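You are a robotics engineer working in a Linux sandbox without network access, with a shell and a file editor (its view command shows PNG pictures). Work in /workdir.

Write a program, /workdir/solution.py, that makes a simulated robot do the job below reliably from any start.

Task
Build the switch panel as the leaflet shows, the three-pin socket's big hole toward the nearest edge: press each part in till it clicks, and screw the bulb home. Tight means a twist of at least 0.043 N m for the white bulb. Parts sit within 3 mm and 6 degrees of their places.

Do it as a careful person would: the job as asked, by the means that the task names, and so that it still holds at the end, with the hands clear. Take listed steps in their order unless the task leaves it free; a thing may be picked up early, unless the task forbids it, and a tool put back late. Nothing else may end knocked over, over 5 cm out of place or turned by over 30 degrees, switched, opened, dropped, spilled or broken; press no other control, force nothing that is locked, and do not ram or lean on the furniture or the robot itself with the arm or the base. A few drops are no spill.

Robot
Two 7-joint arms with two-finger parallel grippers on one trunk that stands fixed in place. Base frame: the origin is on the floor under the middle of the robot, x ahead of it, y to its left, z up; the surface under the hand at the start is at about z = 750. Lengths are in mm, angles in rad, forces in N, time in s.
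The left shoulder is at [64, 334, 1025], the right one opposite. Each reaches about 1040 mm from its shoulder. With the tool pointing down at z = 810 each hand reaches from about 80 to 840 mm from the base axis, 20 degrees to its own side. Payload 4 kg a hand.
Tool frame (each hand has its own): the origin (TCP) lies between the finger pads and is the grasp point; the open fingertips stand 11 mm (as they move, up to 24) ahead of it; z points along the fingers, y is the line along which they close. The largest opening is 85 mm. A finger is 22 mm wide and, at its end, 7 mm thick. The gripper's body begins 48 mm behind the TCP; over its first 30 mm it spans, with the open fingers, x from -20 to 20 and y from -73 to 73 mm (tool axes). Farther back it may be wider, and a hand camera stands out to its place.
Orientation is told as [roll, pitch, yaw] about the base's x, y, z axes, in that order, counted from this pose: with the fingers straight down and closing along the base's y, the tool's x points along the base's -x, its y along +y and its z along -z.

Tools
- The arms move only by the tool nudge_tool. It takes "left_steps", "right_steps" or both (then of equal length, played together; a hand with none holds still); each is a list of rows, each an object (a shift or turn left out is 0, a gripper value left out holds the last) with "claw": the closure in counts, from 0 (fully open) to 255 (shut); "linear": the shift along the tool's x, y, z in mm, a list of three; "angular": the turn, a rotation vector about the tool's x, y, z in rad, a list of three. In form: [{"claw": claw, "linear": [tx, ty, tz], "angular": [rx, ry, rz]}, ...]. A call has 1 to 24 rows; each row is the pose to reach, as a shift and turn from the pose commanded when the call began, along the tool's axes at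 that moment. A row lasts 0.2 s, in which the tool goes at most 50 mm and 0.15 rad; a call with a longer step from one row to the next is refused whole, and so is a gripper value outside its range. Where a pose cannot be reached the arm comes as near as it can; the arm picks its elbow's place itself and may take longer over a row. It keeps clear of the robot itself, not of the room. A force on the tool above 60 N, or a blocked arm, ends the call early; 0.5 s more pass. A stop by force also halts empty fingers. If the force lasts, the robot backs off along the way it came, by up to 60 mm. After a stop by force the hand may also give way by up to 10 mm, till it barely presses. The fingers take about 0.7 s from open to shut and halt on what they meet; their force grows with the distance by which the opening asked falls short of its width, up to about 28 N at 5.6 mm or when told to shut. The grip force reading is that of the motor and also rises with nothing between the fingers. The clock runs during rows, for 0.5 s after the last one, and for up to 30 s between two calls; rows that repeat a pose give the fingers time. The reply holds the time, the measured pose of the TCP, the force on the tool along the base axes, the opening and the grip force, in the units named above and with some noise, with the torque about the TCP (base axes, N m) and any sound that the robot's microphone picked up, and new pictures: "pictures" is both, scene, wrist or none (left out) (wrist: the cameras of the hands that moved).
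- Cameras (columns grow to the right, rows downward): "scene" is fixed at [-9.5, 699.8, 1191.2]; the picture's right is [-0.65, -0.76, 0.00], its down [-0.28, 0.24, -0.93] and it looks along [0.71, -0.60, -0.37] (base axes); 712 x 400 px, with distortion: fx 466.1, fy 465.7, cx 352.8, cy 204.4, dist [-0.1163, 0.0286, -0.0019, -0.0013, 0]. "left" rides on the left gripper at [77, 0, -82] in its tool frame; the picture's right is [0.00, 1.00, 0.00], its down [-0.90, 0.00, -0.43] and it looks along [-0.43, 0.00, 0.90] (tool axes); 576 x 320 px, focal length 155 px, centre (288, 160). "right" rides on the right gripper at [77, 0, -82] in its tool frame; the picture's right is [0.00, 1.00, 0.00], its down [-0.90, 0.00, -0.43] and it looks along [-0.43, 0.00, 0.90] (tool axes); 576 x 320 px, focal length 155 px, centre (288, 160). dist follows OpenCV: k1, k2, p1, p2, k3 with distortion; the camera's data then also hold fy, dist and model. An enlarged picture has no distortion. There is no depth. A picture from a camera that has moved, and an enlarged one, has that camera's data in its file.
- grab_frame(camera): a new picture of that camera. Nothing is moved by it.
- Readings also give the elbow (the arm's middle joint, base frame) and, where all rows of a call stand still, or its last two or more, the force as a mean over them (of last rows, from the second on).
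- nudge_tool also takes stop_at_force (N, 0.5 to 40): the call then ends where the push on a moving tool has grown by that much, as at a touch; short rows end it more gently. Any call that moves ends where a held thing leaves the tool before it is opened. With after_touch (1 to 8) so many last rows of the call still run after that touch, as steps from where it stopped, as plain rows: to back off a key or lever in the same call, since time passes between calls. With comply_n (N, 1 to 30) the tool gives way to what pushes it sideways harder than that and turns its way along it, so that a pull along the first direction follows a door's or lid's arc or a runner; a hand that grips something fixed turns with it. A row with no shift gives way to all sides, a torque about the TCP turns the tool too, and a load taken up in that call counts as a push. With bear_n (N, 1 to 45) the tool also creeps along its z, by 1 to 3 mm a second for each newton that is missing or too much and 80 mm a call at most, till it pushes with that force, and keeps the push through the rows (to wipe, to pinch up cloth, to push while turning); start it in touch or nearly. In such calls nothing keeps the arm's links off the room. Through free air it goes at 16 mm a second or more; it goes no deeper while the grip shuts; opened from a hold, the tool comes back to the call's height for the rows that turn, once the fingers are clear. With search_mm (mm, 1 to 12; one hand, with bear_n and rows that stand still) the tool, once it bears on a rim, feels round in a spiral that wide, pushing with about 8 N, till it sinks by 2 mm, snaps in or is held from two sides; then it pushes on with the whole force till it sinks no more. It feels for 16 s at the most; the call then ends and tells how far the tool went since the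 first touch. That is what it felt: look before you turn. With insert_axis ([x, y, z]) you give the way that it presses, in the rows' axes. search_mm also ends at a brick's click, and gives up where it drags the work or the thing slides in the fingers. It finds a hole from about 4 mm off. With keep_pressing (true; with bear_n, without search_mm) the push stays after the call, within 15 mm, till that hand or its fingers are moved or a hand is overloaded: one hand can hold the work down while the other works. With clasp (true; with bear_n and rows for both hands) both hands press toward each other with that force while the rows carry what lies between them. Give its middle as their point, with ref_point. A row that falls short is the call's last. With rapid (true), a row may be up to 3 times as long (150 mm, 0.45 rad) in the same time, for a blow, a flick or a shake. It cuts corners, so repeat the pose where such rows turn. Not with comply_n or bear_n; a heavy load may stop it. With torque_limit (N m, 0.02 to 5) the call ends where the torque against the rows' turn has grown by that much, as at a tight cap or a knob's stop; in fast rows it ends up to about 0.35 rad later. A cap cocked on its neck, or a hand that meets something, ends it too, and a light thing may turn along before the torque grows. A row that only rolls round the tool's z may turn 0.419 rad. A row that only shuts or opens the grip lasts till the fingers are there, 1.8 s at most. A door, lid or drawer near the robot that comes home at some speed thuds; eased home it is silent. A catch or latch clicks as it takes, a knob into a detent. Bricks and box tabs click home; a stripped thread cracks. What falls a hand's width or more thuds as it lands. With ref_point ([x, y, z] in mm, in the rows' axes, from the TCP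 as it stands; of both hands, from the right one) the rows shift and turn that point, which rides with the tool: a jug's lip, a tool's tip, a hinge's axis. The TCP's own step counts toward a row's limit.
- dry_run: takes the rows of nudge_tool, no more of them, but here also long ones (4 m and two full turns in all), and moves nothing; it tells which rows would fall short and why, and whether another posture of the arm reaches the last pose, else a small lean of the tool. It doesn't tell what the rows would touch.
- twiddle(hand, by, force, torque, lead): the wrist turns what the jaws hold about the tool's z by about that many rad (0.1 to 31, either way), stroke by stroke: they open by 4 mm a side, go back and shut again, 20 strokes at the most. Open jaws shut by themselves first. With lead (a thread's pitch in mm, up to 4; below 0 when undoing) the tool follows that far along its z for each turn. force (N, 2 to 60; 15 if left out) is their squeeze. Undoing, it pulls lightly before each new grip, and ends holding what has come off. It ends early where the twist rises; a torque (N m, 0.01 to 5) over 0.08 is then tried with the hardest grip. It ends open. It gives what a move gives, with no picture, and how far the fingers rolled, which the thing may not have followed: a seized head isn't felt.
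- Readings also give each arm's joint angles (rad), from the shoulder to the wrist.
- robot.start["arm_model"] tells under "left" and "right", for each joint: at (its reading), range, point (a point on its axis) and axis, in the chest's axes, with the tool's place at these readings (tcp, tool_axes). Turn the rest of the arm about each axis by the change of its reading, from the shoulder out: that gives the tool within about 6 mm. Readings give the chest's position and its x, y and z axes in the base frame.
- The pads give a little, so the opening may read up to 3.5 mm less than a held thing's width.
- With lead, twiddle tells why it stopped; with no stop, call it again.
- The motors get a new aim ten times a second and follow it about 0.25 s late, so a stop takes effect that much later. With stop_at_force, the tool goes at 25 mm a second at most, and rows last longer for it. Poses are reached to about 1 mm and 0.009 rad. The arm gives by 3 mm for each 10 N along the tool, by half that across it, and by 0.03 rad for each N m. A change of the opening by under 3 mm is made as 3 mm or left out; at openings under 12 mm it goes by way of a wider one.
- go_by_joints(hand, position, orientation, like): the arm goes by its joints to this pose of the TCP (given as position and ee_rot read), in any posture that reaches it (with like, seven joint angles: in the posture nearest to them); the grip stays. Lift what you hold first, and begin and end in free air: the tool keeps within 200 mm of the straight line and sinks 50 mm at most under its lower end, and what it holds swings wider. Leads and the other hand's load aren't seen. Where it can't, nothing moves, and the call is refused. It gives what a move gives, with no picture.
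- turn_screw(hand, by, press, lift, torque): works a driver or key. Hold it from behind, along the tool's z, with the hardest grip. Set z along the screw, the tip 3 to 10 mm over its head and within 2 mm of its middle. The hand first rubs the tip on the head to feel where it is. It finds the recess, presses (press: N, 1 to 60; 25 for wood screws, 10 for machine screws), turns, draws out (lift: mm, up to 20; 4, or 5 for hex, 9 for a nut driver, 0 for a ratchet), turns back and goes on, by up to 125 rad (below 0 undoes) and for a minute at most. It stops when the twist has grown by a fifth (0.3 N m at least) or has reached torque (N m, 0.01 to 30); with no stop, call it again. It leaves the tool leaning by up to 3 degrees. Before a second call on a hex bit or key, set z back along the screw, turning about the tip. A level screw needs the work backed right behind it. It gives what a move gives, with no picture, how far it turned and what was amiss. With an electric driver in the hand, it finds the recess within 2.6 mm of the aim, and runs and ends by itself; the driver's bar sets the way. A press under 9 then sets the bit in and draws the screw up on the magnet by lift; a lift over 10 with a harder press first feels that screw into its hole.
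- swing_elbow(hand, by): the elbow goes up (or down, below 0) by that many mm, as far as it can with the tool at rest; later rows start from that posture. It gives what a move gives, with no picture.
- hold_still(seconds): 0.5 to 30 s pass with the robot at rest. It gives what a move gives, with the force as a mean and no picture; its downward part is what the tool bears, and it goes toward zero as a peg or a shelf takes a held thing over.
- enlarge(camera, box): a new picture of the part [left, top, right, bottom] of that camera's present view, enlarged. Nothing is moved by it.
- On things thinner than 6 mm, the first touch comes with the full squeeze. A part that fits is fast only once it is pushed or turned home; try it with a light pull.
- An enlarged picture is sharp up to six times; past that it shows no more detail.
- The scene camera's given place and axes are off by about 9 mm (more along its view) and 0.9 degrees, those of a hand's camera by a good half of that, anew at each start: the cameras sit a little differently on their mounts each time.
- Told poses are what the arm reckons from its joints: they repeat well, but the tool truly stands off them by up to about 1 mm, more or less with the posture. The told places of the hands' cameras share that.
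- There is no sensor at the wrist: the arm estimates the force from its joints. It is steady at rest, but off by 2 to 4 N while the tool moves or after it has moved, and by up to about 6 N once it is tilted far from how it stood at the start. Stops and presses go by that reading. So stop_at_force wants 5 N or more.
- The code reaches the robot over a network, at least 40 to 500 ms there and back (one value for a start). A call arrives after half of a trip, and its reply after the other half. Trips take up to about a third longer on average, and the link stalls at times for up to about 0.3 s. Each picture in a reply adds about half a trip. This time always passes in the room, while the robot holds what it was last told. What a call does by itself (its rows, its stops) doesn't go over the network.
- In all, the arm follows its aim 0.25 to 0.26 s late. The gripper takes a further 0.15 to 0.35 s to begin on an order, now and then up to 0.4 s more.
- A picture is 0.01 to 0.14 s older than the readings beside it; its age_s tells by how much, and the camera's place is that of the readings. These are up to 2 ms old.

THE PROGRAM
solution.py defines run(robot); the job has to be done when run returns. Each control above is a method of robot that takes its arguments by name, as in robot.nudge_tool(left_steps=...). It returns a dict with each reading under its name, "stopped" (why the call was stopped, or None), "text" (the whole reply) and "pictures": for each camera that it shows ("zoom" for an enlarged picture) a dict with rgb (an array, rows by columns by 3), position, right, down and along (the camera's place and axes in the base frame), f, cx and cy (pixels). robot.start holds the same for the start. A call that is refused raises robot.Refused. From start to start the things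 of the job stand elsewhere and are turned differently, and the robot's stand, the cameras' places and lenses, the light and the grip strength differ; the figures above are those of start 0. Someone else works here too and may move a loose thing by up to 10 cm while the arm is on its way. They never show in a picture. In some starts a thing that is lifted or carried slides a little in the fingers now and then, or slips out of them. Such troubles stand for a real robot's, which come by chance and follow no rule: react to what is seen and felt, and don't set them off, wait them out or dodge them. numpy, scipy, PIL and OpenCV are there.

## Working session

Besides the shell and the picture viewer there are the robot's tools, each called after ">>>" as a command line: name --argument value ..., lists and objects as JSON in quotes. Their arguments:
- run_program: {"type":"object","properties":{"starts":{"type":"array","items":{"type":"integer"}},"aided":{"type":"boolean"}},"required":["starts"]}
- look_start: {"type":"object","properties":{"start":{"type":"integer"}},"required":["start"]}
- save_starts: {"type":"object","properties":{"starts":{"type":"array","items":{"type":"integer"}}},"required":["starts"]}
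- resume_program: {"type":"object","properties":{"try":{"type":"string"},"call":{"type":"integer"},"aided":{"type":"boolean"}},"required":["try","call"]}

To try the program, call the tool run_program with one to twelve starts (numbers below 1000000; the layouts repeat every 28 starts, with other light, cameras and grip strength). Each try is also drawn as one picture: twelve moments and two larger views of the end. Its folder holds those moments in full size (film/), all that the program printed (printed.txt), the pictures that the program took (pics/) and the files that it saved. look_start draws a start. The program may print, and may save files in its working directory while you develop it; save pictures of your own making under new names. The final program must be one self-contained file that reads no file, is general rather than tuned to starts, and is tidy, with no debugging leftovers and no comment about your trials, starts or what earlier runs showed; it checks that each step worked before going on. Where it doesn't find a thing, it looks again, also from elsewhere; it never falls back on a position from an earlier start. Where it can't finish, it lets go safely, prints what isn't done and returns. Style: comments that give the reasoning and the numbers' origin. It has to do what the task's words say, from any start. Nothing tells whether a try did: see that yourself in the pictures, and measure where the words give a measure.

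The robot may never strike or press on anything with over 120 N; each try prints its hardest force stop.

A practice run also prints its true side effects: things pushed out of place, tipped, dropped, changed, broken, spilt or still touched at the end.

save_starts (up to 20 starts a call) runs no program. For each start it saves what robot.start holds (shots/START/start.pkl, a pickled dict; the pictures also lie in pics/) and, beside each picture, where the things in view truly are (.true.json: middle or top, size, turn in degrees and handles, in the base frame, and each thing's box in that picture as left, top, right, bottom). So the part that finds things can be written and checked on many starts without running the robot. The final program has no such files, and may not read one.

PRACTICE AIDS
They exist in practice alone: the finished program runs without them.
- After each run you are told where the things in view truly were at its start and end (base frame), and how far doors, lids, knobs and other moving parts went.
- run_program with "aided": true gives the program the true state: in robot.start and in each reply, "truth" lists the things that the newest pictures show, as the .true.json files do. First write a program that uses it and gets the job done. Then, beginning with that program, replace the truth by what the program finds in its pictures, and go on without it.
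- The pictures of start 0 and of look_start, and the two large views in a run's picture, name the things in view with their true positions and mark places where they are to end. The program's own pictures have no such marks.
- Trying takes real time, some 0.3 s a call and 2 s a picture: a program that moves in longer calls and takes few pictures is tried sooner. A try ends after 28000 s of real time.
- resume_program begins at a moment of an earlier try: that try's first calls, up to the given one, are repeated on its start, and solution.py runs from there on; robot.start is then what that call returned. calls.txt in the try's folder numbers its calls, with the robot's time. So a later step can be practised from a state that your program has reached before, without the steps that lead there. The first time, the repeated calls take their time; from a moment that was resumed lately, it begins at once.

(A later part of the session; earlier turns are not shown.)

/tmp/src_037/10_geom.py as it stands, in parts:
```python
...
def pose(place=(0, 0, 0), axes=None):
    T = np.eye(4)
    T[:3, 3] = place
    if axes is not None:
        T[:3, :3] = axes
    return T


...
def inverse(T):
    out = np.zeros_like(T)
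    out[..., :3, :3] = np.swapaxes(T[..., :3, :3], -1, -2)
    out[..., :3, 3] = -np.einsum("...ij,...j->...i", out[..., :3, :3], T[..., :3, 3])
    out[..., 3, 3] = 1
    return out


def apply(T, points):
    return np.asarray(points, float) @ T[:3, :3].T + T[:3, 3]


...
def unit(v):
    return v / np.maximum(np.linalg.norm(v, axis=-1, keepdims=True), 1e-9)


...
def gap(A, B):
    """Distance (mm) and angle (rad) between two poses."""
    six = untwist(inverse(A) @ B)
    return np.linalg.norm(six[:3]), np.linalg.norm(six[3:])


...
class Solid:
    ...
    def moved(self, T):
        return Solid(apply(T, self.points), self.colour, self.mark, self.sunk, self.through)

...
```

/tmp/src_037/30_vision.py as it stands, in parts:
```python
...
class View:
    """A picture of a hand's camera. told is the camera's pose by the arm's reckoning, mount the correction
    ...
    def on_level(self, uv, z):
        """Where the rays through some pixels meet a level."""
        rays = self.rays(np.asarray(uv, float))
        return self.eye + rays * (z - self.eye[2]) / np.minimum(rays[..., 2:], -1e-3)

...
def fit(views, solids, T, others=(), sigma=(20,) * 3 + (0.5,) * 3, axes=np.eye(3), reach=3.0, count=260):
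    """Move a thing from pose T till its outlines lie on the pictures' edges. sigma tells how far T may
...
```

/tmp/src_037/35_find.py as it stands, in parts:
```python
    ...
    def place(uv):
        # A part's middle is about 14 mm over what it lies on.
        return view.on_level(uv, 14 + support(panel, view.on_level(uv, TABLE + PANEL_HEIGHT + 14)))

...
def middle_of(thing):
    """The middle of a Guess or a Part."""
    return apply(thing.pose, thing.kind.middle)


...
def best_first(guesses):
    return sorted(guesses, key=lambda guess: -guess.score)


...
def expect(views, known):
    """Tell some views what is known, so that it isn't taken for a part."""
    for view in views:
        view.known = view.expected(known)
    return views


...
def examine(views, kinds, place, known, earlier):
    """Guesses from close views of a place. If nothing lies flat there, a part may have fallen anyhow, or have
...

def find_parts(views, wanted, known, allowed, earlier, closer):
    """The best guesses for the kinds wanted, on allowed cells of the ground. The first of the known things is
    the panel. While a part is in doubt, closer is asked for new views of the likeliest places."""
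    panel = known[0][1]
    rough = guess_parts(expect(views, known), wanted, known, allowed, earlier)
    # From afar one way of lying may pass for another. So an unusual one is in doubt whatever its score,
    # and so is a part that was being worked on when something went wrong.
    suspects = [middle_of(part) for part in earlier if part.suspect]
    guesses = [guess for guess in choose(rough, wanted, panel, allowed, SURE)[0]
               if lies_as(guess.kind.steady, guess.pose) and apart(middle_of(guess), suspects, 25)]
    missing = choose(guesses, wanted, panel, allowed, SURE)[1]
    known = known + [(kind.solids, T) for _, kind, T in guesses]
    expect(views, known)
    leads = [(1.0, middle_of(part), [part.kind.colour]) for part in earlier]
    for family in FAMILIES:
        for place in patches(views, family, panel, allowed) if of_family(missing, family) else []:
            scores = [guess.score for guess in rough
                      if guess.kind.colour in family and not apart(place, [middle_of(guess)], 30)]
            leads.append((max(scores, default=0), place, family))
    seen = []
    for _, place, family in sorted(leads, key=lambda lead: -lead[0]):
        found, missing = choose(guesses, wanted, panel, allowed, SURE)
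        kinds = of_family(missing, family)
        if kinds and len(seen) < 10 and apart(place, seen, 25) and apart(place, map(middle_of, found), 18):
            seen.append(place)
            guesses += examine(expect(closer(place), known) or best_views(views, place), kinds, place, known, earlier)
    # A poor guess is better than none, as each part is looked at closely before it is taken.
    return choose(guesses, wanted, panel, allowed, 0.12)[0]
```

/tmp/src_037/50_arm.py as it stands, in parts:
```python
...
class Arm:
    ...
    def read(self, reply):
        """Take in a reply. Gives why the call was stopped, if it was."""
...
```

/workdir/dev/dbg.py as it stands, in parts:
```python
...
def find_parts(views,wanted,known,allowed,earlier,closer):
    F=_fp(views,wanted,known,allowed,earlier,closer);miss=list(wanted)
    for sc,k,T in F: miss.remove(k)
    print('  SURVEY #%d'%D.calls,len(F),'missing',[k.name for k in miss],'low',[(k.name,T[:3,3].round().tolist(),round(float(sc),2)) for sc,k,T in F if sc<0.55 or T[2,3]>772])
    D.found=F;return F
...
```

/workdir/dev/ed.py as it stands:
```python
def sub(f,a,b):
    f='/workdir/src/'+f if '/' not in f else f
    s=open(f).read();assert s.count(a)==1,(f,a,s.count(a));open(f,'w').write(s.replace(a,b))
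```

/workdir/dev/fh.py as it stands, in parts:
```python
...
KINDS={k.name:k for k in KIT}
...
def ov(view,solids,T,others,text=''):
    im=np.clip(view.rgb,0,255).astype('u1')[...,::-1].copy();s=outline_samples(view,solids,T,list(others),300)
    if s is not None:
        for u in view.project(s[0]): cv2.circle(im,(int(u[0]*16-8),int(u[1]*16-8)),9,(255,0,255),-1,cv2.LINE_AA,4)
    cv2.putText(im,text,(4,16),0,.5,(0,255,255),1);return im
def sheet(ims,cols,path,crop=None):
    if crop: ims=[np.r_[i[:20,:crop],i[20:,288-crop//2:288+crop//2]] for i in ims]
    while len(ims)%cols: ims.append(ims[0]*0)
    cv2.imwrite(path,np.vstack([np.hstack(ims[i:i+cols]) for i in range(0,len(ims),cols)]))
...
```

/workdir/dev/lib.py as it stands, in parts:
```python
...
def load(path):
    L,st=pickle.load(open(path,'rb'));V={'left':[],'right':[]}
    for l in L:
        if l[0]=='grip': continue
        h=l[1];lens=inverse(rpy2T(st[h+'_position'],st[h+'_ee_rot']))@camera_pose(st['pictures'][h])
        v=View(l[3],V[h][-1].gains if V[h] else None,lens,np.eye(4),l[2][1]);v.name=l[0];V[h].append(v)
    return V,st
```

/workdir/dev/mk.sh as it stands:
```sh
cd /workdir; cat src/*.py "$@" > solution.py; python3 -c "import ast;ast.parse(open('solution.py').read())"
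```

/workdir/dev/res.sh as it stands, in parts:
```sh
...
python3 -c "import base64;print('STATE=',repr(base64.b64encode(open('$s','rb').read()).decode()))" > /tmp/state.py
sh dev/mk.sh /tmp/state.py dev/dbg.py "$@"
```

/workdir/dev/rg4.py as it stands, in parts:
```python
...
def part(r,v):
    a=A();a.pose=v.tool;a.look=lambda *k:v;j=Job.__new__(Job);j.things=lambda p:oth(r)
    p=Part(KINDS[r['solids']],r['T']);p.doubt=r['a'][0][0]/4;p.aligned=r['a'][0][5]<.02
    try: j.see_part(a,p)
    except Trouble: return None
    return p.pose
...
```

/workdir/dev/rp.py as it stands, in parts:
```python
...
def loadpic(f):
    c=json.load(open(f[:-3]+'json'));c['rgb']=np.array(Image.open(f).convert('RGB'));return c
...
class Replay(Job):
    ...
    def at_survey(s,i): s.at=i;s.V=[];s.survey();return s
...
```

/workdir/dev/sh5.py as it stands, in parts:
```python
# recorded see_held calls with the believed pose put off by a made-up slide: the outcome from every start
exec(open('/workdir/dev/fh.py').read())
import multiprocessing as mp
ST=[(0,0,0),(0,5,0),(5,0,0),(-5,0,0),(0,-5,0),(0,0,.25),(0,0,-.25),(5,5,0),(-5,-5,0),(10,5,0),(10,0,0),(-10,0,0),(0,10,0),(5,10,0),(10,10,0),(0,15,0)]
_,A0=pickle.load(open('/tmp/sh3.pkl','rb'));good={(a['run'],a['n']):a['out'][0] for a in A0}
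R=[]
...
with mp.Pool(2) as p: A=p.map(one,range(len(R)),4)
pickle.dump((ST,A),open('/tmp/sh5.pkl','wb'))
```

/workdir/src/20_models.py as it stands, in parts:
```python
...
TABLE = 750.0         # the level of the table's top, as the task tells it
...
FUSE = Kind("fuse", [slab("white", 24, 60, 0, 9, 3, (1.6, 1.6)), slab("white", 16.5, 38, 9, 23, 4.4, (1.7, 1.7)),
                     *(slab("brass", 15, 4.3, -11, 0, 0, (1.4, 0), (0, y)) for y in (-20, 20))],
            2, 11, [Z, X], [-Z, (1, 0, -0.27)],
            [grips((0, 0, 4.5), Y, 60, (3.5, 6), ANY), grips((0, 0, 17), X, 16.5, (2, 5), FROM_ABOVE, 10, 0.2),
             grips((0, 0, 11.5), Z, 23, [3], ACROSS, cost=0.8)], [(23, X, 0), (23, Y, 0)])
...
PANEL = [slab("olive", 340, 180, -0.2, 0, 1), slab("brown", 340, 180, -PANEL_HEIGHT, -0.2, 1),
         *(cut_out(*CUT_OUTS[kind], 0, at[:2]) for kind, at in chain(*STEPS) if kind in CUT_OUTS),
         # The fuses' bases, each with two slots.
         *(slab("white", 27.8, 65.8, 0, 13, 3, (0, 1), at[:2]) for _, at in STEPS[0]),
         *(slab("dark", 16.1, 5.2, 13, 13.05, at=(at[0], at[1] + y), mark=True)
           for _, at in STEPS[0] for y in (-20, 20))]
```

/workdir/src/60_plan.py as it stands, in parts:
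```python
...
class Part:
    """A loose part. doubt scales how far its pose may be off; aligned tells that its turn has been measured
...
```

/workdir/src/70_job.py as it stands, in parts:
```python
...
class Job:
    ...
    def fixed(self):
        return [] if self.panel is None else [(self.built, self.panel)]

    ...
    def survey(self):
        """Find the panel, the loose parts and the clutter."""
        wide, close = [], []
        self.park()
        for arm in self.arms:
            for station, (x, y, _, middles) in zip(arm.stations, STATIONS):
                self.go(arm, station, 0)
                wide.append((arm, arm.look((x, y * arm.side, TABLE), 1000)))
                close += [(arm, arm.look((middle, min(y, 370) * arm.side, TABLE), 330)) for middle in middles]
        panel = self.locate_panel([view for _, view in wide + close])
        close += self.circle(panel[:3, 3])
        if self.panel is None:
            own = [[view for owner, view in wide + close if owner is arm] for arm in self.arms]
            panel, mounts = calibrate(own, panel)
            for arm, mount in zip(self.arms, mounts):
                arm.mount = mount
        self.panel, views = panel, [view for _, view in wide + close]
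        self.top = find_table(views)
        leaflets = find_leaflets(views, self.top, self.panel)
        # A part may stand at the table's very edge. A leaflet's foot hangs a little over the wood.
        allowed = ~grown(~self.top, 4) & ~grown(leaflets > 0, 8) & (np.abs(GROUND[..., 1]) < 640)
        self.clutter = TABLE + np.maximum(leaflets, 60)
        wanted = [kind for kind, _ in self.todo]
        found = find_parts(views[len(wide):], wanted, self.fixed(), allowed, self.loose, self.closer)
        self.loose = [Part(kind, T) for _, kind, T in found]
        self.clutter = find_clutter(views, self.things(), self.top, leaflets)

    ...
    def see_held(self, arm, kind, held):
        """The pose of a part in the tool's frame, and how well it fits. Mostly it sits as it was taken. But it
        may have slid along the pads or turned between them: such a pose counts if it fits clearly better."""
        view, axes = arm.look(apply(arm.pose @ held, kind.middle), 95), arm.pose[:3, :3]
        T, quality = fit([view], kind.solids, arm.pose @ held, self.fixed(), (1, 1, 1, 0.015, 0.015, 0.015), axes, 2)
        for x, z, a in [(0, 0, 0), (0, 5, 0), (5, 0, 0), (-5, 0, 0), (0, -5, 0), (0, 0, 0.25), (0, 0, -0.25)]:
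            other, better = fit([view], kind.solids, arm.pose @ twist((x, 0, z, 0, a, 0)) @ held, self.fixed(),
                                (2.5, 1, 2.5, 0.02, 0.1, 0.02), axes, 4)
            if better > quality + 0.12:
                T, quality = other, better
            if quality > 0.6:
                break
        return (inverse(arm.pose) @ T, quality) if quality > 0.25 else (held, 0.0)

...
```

```bash
cd /workdir && cat > dev/sh6.py <<'EOF'
exec(open('/workdir/dev/fh.py').read())
ST,A=pickle.load(open('/tmp/sh5.pkl','rb'));ST0,A0=pickle.load(open('/tmp/sh3.pkl','rb'))
def pick(a,ST,starts,stop,margin=.12,per=0,least=.25):
    T,q=a['out'][0];k=None;n=0
    for s in starts:
        if s not in ST: continue
        o,b=a['out'][1+ST.index(s)];n+=1
        if b>q+margin and (not per or np.hypot(*s[:2])<6 or b>per): T,q,k=o,b,s
        if q>stop: break
    return T,(q if q>least else 0),k,n
ray=unit(np.array([-77,0,100.]))
def judge(a,T,q):
    if not q: return 'rejected'
    m=KINDS[a['kind']].middle;e=apply(T,m)-apply(a['true'],m);al=e@ray;ac=np.linalg.norm(e-al*ray)
    return 'wrong' if ac>2.5 or gap(T,a['true'])[1]>.15 else 'right' if abs(al)<4 else 'ray'
old=ST[:7]
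for name,starts,stop,per in [('old',old,.6,0),('+4',old+[(5,5,0),(10,5,0),(0,10,0),(-10,0,0)],.6,0),('+4 .65',old+[(5,5,0),(10,5,0),(0,10,0),(-10,0,0)],.65,.65),
   ('+6',old+[(5,5,0),(0,10,0),(10,5,0),(-10,0,0),(5,10,0),(0,15,0)],.6,0),('+6 p',old+[(5,5,0),(0,10,0),(10,5,0),(-10,0,0),(5,10,0),(0,15,0)],.6,0.65),('+6 .65',old+[(5,5,0),(0,10,0),(10,5,0),(-10,0,0),(5,10,0),(0,15,0)],.65,.65),('+6 .7',old+[(5,5,0),(0,10,0),(10,5,0),(-10,0,0),(5,10,0),(0,15,0)],.7,.65)]:
    c=collections.Counter(judge(a,*pick(a,ST,starts,stop,per=per)[:2]) for a in A)
    ch=[(a['run'][9:],a['n'],a['kind'],round(p[1],2),p[2]) for a in A0 for p in [pick(a,ST0,starts,stop,per=per)] if p[2]!=pick(a,ST0,old,.6)[2]]
    print(name,dict(c),ch)
for a in A:
    p=pick(a,ST,old+[(5,5,0),(0,10,0),(10,5,0),(-10,0,0),(5,10,0),(0,15,0)],.65,per=.65)
    if judge(a,*p[:2])=='wrong': print(a['kind'],a['slide'].round(1),'%.2f'%p[1],p[2],(p[0]-a['true'])[:3,3].round(1),round(gap(p[0],a['true'])[1]*57),'best %.2f'%max(o[1] for o in a['out']))
EOF
python3 dev/sh6.py
```

```text
old {'right': 211, 'wrong': 55, 'rejected': 31, 'ray': 33} []
+4 {'right': 290, 'wrong': 15, 'ray': 25} [('143', 15, 'fuse', 0.9, (0, 10, 0))]
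+4 .65 {'right': 301, 'ray': 15, 'wrong': 14} [('143', 15, 'fuse', 0.9, (0, 10, 0))]
+6 {'right': 291, 'wrong': 14, 'ray': 25} [('143', 15, 'fuse', 0.9, (0, 10, 0))]
+6 p {'right': 292, 'wrong': 15, 'ray': 23} [('143', 15, 'fuse', 0.9, (0, 10, 0))]
+6 .65 {'right': 302, 'ray': 15, 'wrong': 13} [('143', 15, 'fuse', 0.9, (0, 10, 0))]
+6 .7 {'right': 308, 'ray': 13, 'wrong': 9} [('143', 15, 'fuse', 0.9, (0, 10, 0)), ('164', 39, 'fuse', 0.91, (0, 5, 0))]
three-pin socket [-9.   0.   8.7] 0.44 (0, 0, 0) [ 6.7  0.1 -8.6] 9 best 0.47
fuse [-3.1  0.  11.9] 0.65 (-5, 0, 0) [ -2.1  -0.1 -11.7] 1 best 0.80
fuse [5.7 0.  8. ] 0.67 (0, 5, 0) [-6.1  0.1 -3.5] 6 best 0.90
fuse [-6.8  0.   9.8] 0.52 (0, 0, -0.25) [ 4.2  0.2 -8.4] 20 best 0.52
fuse [8.5 0.  1.7] 0.70 (0, 0, 0) [-9.2  0.1 -2.4] 1 best 0.92
fuse [10.5  0.   1.2] 0.80 (0, 0, 0.25) [-0.6 -0.1  1. ] 11 best 0.96
green plug [11.  0.  0.] 0.87 (0, 0, 0.25) [-0.3 -0.1  2.7] 11 best 0.87
fuse [11.2  0.   2.6] 0.68 None [-11.1   0.2  -2.4] 0 best 0.91
white switch [7.3 0.  2.6] 0.73 (0, 0, 0.25) [ 1.3 -0.  -0.6] 17 best 0.97
black plug [12.7  0.   1.7] 0.34 (0, 0, 0) [-14.5  -0.1  -2.7] 2 best 0.73
white switch [10.6  0.  -0.2] 0.84 (0, 0, 0.25) [-0.2 -0.1  2. ] 13 best 0.95
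blue knob [9.4 0.  4.5] 0.97 (0, 0, 0.25) [ 0.8 -0.   0.3] 10 best 0.97
fuse [10.2  0.   2.3] 0.70 (0, -5, 0) [-8.8 -0.2 -6. ] 0 best 0.82
```

```bash
cd /workdir && python3 - <<'EOF'
src=open('dev/sh6.py').read().split("old=ST[:7]")[0];exec(src)
old=ST[:7];sh=ST[:5];tu=ST[5:7]
for name,starts,stop in [('a',sh+[(5,5,0),(10,5,0),(0,10,0),(-10,0,0)]+tu,.6),('b',sh+[(5,5,0),(10,5,0),(0,10,0),(-10,0,0)]+tu,.65),('c',sh+[(5,5,0),(10,5,0),(0,10,0),(-10,0,0)]+tu,.7),('d',sh+[(5,5,0),(10,5,0),(0,10,0)]+tu,.7),('e',sh[:3]+[(5,5,0),(0,10,0),(10,5,0)]+sh[3:]+[(-10,0,0)]+tu,.7),('f',sh[:3]+[(5,5,0),(0,10,0),(10,5,0)]+sh[3:]+[(-10,0,0)]+tu,.65)]:
    c=collections.Counter(judge(a,*pick(a,ST,starts,stop)[:2]) for a in A)
    ch=[(a['run'][9:],a['n'],a['kind'],round(p[1],2),p[2]) for a in A0 for p in [pick(a,ST0,starts,stop)] if p[2]!=pick(a,ST0,old,.6)[2]]
    print(name,dict(c),ch)
EOF
grep -n "fit93 \|fit9[4-9] \|fit10[0-3] " -A3 runs/038_start163/printed.txt | cut -c1-150 | head -30
```

```text
a {'right': 293, 'wrong': 10, 'ray': 27} [('143', 15, 'fuse', 0.9, (0, 10, 0))]
b {'right': 305, 'ray': 16, 'wrong': 9} [('143', 15, 'fuse', 0.9, (0, 10, 0))]
c {'right': 311, 'ray': 14, 'wrong': 5} [('143', 15, 'fuse', 0.9, (0, 10, 0)), ('164', 39, 'fuse', 0.91, (0, 5, 0))]
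d {'right': 307, 'ray': 17, 'wrong': 5, 'rejected': 1} [('143', 15, 'fuse', 0.9, (0, 10, 0)), ('164', 39, 'fuse', 0.91, (0, 5, 0))]
e {'right': 312, 'ray': 14, 'wrong': 4} [('143', 15, 'fuse', 0.9, (0, 10, 0)), ('164', 39, 'fuse', 0.91, (0, 5, 0))]
f {'right': 306, 'ray': 16, 'wrong': 8} [('143', 15, 'fuse', 0.9, (0, 10, 0))]
217:    fit93 see_held q 0.48 [390.9  -0.  796.5] [ 0.4 -0.5  0.2 -0.   0.2 -0.1] E [ 1.  -0.6  0.3] 1
218:    fit94 see_held q 0.53 [390.9   0.  796.4] [ 0.4 -0.4  0.1 -0.7  1.4  0. ] E [ 1.  -0.5  0.2] 1
219:    fit95 see_held q 0.58 [392.    1.3 793.5] [ 2.2  1.3  2.1 -1.5  2.5  0.1] E [ 2.   0.7 -2.7] 0
220:    fit96 see_held q 0.49 [390.1  -0.7 797.7] [ 3.9  1.4  0.7 -0.9  1.7  0. ] E [ 0.1 -1.2  1.6] 1
221:    fit97 see_held q 0.55 [392.    1.3 793.8] [-2.7 -1.6 -1.8 -1.   1.6  0. ] E [ 2.1  0.7 -2.4] 0
222:    fit98 see_held q 0.53 [390.2  -0.6 798. ] [-1.  -1.4 -3.2 -0.1  0.4  0. ] E [ 0.3 -1.2  1.8] 1
223:    fit99 see_held q 0.54 [388.9  -1.2 797.4] [ 1.4  0.1 -0.9  0.5 -0.8  0.1] E [-1.1 -1.8  1.4] 2
224:    fit100 see_held q 0.49 [392.9   1.7 795.9] [-0.9 -0.6  0.7 -0.6  1.1 -0.1] E [ 3.1  1.2 -0.5] 1
225-    line #327 6 z 776.3 err [-0.4 -0.5  1.9] 0.2 deg F [-0.9 -0.3  4.7] w 56.8
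226-  t=668 #329 white switch right [390.6   0.1 761.8] 28v > 50 (-25, -46, 0) w 57 short 8.8 cost 2.0  slack 16
227:    fit101 see_part q 0.00 [390.6   0.1 761.8] [-0. -0.  0.  0. -0. -0.] 
228:    fit102 see_part q 0.00 [393.4  -0.1 761.8] [-0.2 -0.2  0.   0.   0.  -0. ] 
229:    fit103 see_part q 0.00 [387.6   0.1 761.8] [ 0.  -0.  -0.   0.  -0.   0.1] 
230-    fit104 see_part q 0.00 [390.5   3.2 761.8] [-0.1  0.1  0.  -0.  -0.  -0.1] 
231-    fit105 see_part q 0.00 [390.7  -2.8 761.8] [ 0.1  0.1 -0.   0.  -0.   0. ] 
232-Looking again: the white switch isn't where it was seen
```

```bash
cd /workdir && rm -rf /tmp/src_039 && cp -r src /tmp/src_039 && python3 - <<'EOF'
exec(open('dev/ed.py').read())
sub('70_job.py','''        for x, z, a in [(0, 0, 0), (0, 5, 0), (5, 0, 0), (-5, 0, 0), (0, -5, 0), (0, 0, 0.25), (0, 0, -0.25)]:
''','''        # Each fit reaches 4 mm, so it is started from steps of 5 mm over the pads, and turned about their middle.
        slides = [(0, 0), (0, 5), (5, 0), (5, 5), (0, 10), (10, 5), (-5, 0), (0, -5), (-10, 0)]
        for x, z, a in [(x, z, 0) for x, z in slides] + [(0, 0, 0.25), (0, 0, -0.25)]:
''')
sub('70_job.py','''            if quality > 0.6:
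                break
        return (inverse''','''            if quality > 0.65:
                break
        return (inverse''')
EOF
cat dev/lib.py; grep -n "FUSE\b" src/20_models.py | head; sed -n "$(grep -n '^FUSE' src/20_models.py | cut -d: -f1),+6p" src/20_models.py; grep -n "^PANEL" -A16 src/20_models.py | head -50
cat > /tmp/b.py <<'EOF'
exec(open('/workdir/dev/rp.py').read())
j=Replay('039_start148');j.panel,j.top,j.clutter,L,A=pickle.load(open('/tmp/s148.pkl','rb'))
print([(l[0] if isinstance(l,tuple) else l) for l in L][:3])
for i in range(66,92):
    c=json.load(open(j.files[i][:-3]+'json'));print(i,np.round(c['position']),round(c['f']))
EOF
python3 /tmp/b.py
```

```text
import sys,pickle,time,glob,json
sys.path.insert(0,'/workdir/dev')
for f in sorted(glob.glob('/workdir/src/*.py')): exec(compile(open(f).read(),f,'exec'))
from mont import mont
np.set_printoptions(precision=2,suppress=True,linewidth=170)
NAMES={'white switch':SWITCH,'porcelain fuse':FUSE,'red indicator':LAMP,'two-pin socket':TWO_PIN,'three-pin socket':THREE_PIN,'fan regulator':REGULATOR,'batten holder':HOLDER,'blue knob':KNOB}
def rpy2T(p,r): return pose(p,Rotation.from_euler('xyz',r).as_matrix()@DOWN)
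def truth_of(n):
    out={}
    for c in('left','right','scene'):
        for t in json.load(open(f'/workdir/shots/{n%28}/pics/000_{c}.true.json'))['things']: out[tuple(t['centre'])]=t
    return list(out.values())
def overlay(view,items,scale=1):
    im=cv2.resize(np.clip(view.rgb,0,255).astype('u1')[...,::-1],None,fx=scale,fy=scale,interpolation=cv2.INTER_CUBIC)
    for i,(solids,T) in enumerate(items):
        s=outline_samples(view,solids,T,items[:i]+items[i+1:],300)
        if s is None: continue
        for u in view.project(s[0])*scale: cv2.circle(im,(int(u[0]*16-8),int(u[1]*16-8)),8,(255,0,255),-1,cv2.LINE_AA,4)
    return im
def load(path):
    L,st=pickle.load(open(path,'rb'));V={'left':[],'right':[]}
    for l in L:
        if l[0]=='grip': continue
        h=l[1];lens=inverse(rpy2T(st[h+'_position'],st[h+'_ee_rot']))@camera_pose(st['pictures'][h])
        v=View(l[3],V[h][-1].gains if V[h] else None,lens,np.eye(4),l[2][1]);v.name=l[0];V[h].append(v)
    return V,st
176:FUSE = Kind("fuse", [slab("white", 24, 60, 0, 9, 3, (1.6, 1.6)), slab("white", 16.5, 38, 9, 23, 4.4, (1.7, 1.7)),
214:STEPS = [[(FUSE, (x, UPPER_ROW, 13)) for x in (-146, -104, -62)],
FUSE = Kind("fuse", [slab("white", 24, 60, 0, 9, 3, (1.6, 1.6)), slab("white", 16.5, 38, 9, 23, 4.4, (1.7, 1.7)),
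                     *(slab("brass", 15, 4.3, -11, 0, 0, (1.4, 0), (0, y)) for y in (-20, 20))],
            2, 11, [Z, X], [-Z, (1, 0, -0.27)],
            [grips((0, 0, 4.5), Y, 60, (3.5, 6), ANY), grips((0, 0, 17), X, 16.5, (2, 5), FROM_ABOVE, 10, 0.2),
             grips((0, 0, 11.5), Z, 23, [3], ACROSS, cost=0.8)], [(23, X, 0), (23, Y, 0)])
HOLDER = Kind("batten holder", [rod("brown", 53.5, 0, 8.8, (0.4, 0.4)), slab("dark", 29, 29, -12, 0, 1, (1.5, 0)),
                                rod("brown", 37.8, 8.8, 32, (0, 1)), spot("dark", 26.7, 30.2, through=4.5)],
8:PANEL_HEIGHT = 42.0   # from the table to the panel's top
9-
10-# The tool's pose in the part's frame, the point between the pads, the opening there, and the planner's cost.
11-Grip = namedtuple("Grip", "pose centre width cost askew", defaults=[False])
12-
13-
14-def tip(opening):
15-    """How far the fingertips stand ahead of the TCP: on links 57.5 mm long they swing from 11 to 24 mm."""
16-    return np.sqrt(57.5 ** 2 - (opening / 2 - 5.7) ** 2) - 33
17-
18-
19-def claw(opening):
20-    """The closure in counts that gives this opening."""
21-    return int(np.interp(opening, [0, 85], [255, 0]))
22-
23-
24-def gripper_boxes(opening):
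--
225:PANEL = [slab("olive", 340, 180, -0.2, 0, 1), slab("brown", 340, 180, -PANEL_HEIGHT, -0.2, 1),
226-         *(cut_out(*CUT_OUTS[kind], 0, at[:2]) for kind, at in chain(*STEPS) if kind in CUT_OUTS),
227-         # The fuses' bases, each with two slots.
228-         *(slab("white", 27.8, 65.8, 0, 13, 3, (0, 1), at[:2]) for _, at in STEPS[0]),
229-         *(slab("dark", 16.1, 5.2, 13, 13.05, at=(at[0], at[1] + y), mark=True)
230-           for _, at in STEPS[0] for y in (-20, 20))]
231-
['fuse', 'fuse', 'fuse']
66 [ 555.   11. 1013.] 238
67 [ 562. -102. 1014.] 224
68 [564.  80. 983.] 225
69 [ 604.    6. 1026.] 478
70 [484.  20. 982.] 481
71 [782. 621. 978.] 474
72 [688. 522. 929.] 481
73 [852. 185. 981.] 483
74 [693. 140. 898.] 478
75 [ 848. -266.  978.] 506
76 [ 715. -232.  930.] 512
77 [ 856. -284.  973.] 509
78 [ 758. -341.  899.] 512
79 [882. 190. 978.] 478
80 [738. 275. 899.] 478
81 [884. 237. 972.] 481
82 [777. 282. 898.] 479
83 [906. 231. 971.] 478
84 [723. 606. 973.] 479
85 [604. 500. 929.] 479
86 [513. 549. 974.] 481
87 [375. 600. 930.] 478
88 [616. -20. 969.] 487
89 [ 498.  520. 1150.] 155
90 [ 498.  520. 1150.] 400
91 [ 497.  520. 1150.] 321
```

```bash
cd /workdir && cat > /tmp/b.py <<'EOF'
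exec(open('/workdir/dev/rp.py').read())
j=Replay('039_start148');j.panel,j.top,j.clutter,L,A=pickle.load(open('/tmp/s148.pkl','rb'))
for a,(m,g) in zip(j.arms,A): a.mount,a.gains=m,g
j.built=PANEL+[s.moved(pose((-146,42,13))) for s in FUSE.solids]
def V(i):
    c=loadpic(j.files[i]);a=j.arms[0 if c['position'][1]>-50 else 1];return View(c,a.gains,a.lens,a.mount,85)
for first in (69,117,164):
    vs=[V(first),V(first+1)];v=vs[0];place=v.on_level(v.size/2,TABLE+42+19);print(first,place,apply(inverse(j.panel),place))
    j.panel=fit(vs,j.built,j.panel,(),(5,5,.01,1e-4,1e-4,.03),reach=5)[0]
    known=j.fixed();expect(vs,known);ims=[]
    for dx in (0,42):
        p=apply(j.panel,np.array([-104+dx,42,19.]));t=time.time()
        G=best_first(examine(vs,[FUSE],p,known,[Part(FUSE,j.panel@pose((-104,42,13)))]))
        print(dx,'%.0fs'%(time.time()-t),[(round(g.score,2),apply(inverse(j.panel),middle_of(g)).round().tolist(),g.pose[2,:3].round(1).tolist()) for g in G[:3]])
        ims+=[ov(v,FUSE.solids,G[0].pose,known,'%d %.2f'%(dx,G[0].score)) for v in vs]
    if first==69: sheet(ims,2,'view/m.png')
EOF
export OMP_NUM_THREADS=1 OPENBLAS_NUM_THREADS=1; python3 /tmp/b.py
```

```text
69 [618.    58.68 811.  ] [-105.91   43.9    19.  ]
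0 3s [(np.float64(0.33), [-105.0, 43.0, 12.0], [0.5, 0.1, 0.9]), (np.float64(0.33), [-102.0, 42.0, 24.0], [-0.0, 0.0, 1.0]), (np.float64(0.33), [-104.0, 41.0, 14.0], [0.0, -0.0, 1.0])]
42 2s [(np.float64(0.46), [-65.0, 42.0, 25.0], [1.0, 0.0, -0.3]), (np.float64(0.45), [-65.0, 42.0, 25.0], [1.0, -0.0, -0.3]), (np.float64(0.4), [-65.0, 42.0, 25.0], [-1.0, -0.0, -0.3])]
117 [617.26  55.36 811.  ] [-102.33   42.28   19.  ]
0 3s [(np.float64(0.29), [-104.0, 41.0, 15.0], [0.0, 0.0, 1.0]), (np.float64(0.28), [-102.0, 40.0, 15.0], [-0.4, -0.0, 0.9]), (np.float64(0.27), [-102.0, 43.0, 14.0], [-0.3, -0.2, 0.9])]
42 2s [(np.float64(0.42), [-65.0, 42.0, 25.0], [1.0, 0.0, -0.3]), (np.float64(0.42), [-65.0, 42.0, 25.0], [1.0, 0.0, -0.3]), (np.float64(0.37), [-65.0, 42.0, 25.0], [-1.0, -0.0, -0.2])]
164 [619.86  56.82 811.  ] [-103.78   45.09   19.  ]
0 3s [(np.float64(0.34), [-104.0, 44.0, 18.0], [0.0, -0.0, 1.0]), (np.float64(0.28), [-104.0, 42.0, 20.0], [0.0, -0.0, 1.0]), (np.float64(0.26), [-100.0, 45.0, 40.0], [0.0, -0.3, 1.0])]
42 2s [(np.float64(0.27), [-74.0, 38.0, 22.0], [-0.0, -0.0, 1.0]), (np.float64(0.25), [-59.0, 41.0, 17.0], [1.0, 0.0, 0.0]), (np.float64(0.24), [-71.0, 36.0, 12.0], [0.1, -0.6, 0.8])]
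```

View /workdir/view/m.png

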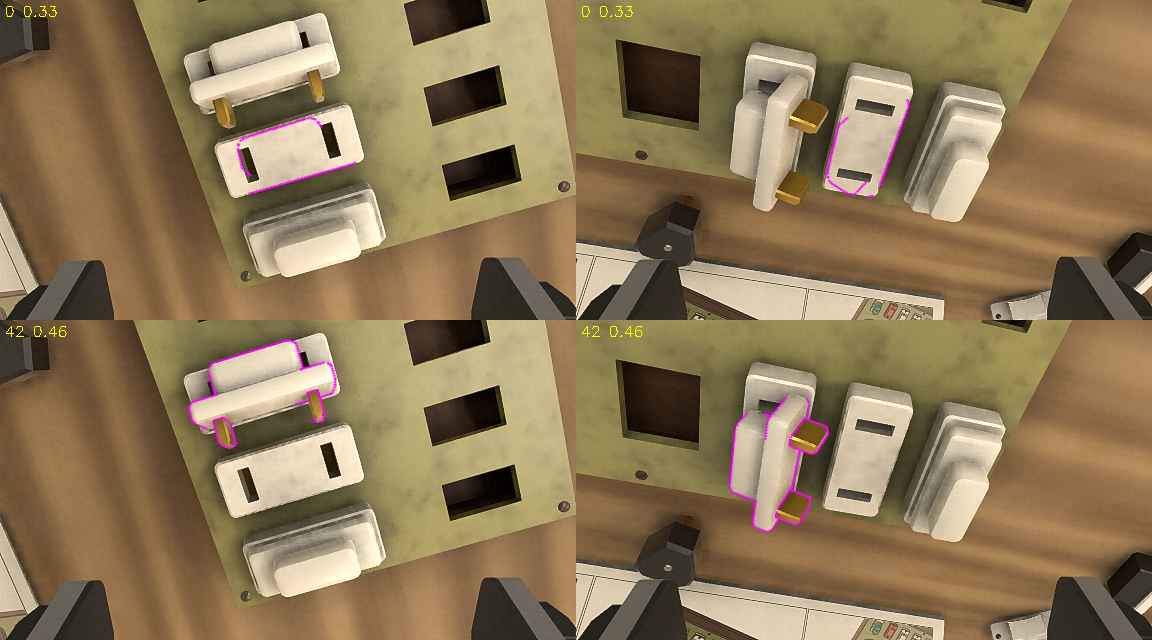

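```bash
cd /workdir && python3 - <<'EOF'
exec(open('dev/ed.py').read())
sub('35_find.py','''def find_parts(views, wanted, known, allowed, earlier, closer):
    """The best guesses for the kinds wanted, on allowed cells of the ground. The first of the known things is
    the panel. While a part is in doubt, closer is asked for new views of the likeliest places."""
    panel = known[0][1]
''','''def find_parts(views, todo, known, allowed, earlier, closer):
    """The best guesses at the parts for the places in todo, on allowed cells of the ground. The first of the known
    things is the panel. While a part is in doubt, closer is asked for new views of the likeliest places."""
    panel, wanted = known[0][1], [kind for kind, _ in todo]
''')
sub('35_find.py','''    leads = [(1.0, middle_of(part), [part.kind.colour]) for part in earlier]
''','''    leads = [(1.0, middle_of(part), [part.kind.colour]) for part in earlier]
    # A fuse that has fallen on an empty base is white on white, and leaves no patch of its own.
    leads += [(0.4, apply(panel, at + FUSE.middle), ["white"]) for kind, at in todo if kind is FUSE and FUSE in missing]
''')
sub('70_job.py','''        wanted = [kind for kind, _ in self.todo]
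        found = find_parts(views[len(wide):], wanted, self.fixed()''','''        found = find_parts(views[len(wide):], self.todo, self.fixed()''')
s=open('dev/dbg.py').read();s=s.replace("miss=list(wanted)","miss=[k for k,_ in wanted]");open('dev/dbg.py','w').write(s)
EOF
grep -n "FAMILIES" src/*.py | head -3; grep -n "self.middle" src/20_models.py
cat > /tmp/b.py <<'EOF'
exec(open('/workdir/dev/rp.py').read())
j=Replay('039_start148');j.panel,j.top,j.clutter,L,A=pickle.load(open('/tmp/s148.pkl','rb'))
for a,(m,g) in zip(j.arms,A): a.mount,a.gains=m,g
j.built=PANEL+[s.moved(pose((-146,42,13))) for s in FUSE.solids];j.todo.pop(0)
j.loose=[Part(KINDS[l[0]],l[1]) if isinstance(l,tuple) else None for l in L] if isinstance(L[0],tuple) else []
print(len(j.loose))
def V(i):
    c=loadpic(j.files[i]);a=j.arms[0 if c['position'][1]>-50 else 1];return View(c,a.gains,a.lens,a.mount,85)
_c=j.closer
def closer(place):
    if np.linalg.norm(place-(618,58,811))<60: print('  closer at bases',place.round());return [V(69),V(70)]
    return _c(place)
j.closer=closer
t=time.time();j.at_survey(41);print(time.time()-t)
for p in j.loose:
    if p.kind is FUSE: print(apply(inverse(j.panel),middle_of(p)),p.pose[2,:3])
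EOF
export OMP_NUM_THREADS=1 OPENBLAS_NUM_THREADS=1; python3 /tmp/b.py
```

```text
src/25_colours.py:25:FAMILIES = [("white", "beige", "grey", "steel"), ("dark", "brown"), ("red",), ("green",), ("blue",), ("brass",)]
src/25_colours.py:30:    shares = {pair: 0.7 for family in FAMILIES for pair in product(family, repeat=2)}
src/35_find.py:246:    for family in FAMILIES:
126:        self.middle = (self.points.min(0) + self.points.max(0)) / 2
18
  closer [700. 212. 762.] 0
  closer [580. 234. 762.] 0
  closer at bases [616.  57. 811.]
  closer at bases [618.  15. 811.]
  closer [784. 620. 764.] 2
  closer [854. 185. 764.] 2
  closer [ 904. -257.  764.] 2
  closer [ 849. -266.  764.] 2
  closer [884. 190. 764.] 2
  closer [922. 197. 764.] 2
37.05056405067444
[-311.88  277.56  -30.64] [ 1. -0.  0.]
[-65.69  42.43  25.2 ] [ 0.96  0.01 -0.27]
```

```bash
cd /workdir && sh dev/mk.sh && cp solution.py /tmp/sol_040.py && diff /tmp/sol_039.py solution.py; python3 -m pyflakes solution.py 2>&1 | head; awk 'length>120' solution.py | wc -l
```

```text
967,970c967,970
< def find_parts(views, wanted, known, allowed, earlier, closer):
<     """The best guesses for the kinds wanted, on allowed cells of the ground. The first of the known things is
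<     the panel. While a part is in doubt, closer is asked for new views of the likeliest places."""
<     panel = known[0][1]
---
> def find_parts(views, todo, known, allowed, earlier, closer):
>     """The best guesses at the parts for the places in todo, on allowed cells of the ground. The first of the known
>     things is the panel. While a part is in doubt, closer is asked for new views of the likeliest places."""
>     panel, wanted = known[0][1], [kind for kind, _ in todo]
980a981,982
>     # A fuse that has fallen on an empty base is white on white, and leaves no patch of its own.
>     leads += [(0.4, apply(panel, at + FUSE.middle), ["white"]) for kind, at in todo if kind is FUSE and FUSE in missing]
1607,1608c1609
<         wanted = [kind for kind, _ in self.todo]
<         found = find_parts(views[len(wide):], wanted, self.fixed(), allowed, self.loose, self.closer)
---
>         found = find_parts(views[len(wide):], self.todo, self.fixed(), allowed, self.loose, self.closer)
1689c1690,1692
<         for x, z, a in [(0, 0, 0), (0, 5, 0), (5, 0, 0), (-5, 0, 0), (0, -5, 0), (0, 0, 0.25), (0, 0, -0.25)]:
---
>         # Each fit reaches 4 mm, so it is started from steps of 5 mm over the pads, and turned about their middle.
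>         slides = [(0, 0), (0, 5), (5, 0), (5, 5), (0, 10), (10, 5), (-5, 0), (0, -5), (-10, 0)]
>         for x, z, a in [(x, z, 0) for x, z in slides] + [(0, 0, 0.25), (0, 0, -0.25)]:
1694c1697
<             if quality > 0.6:
---
>             if quality > 0.65:
python3.13: No module named pyflakes
0
```

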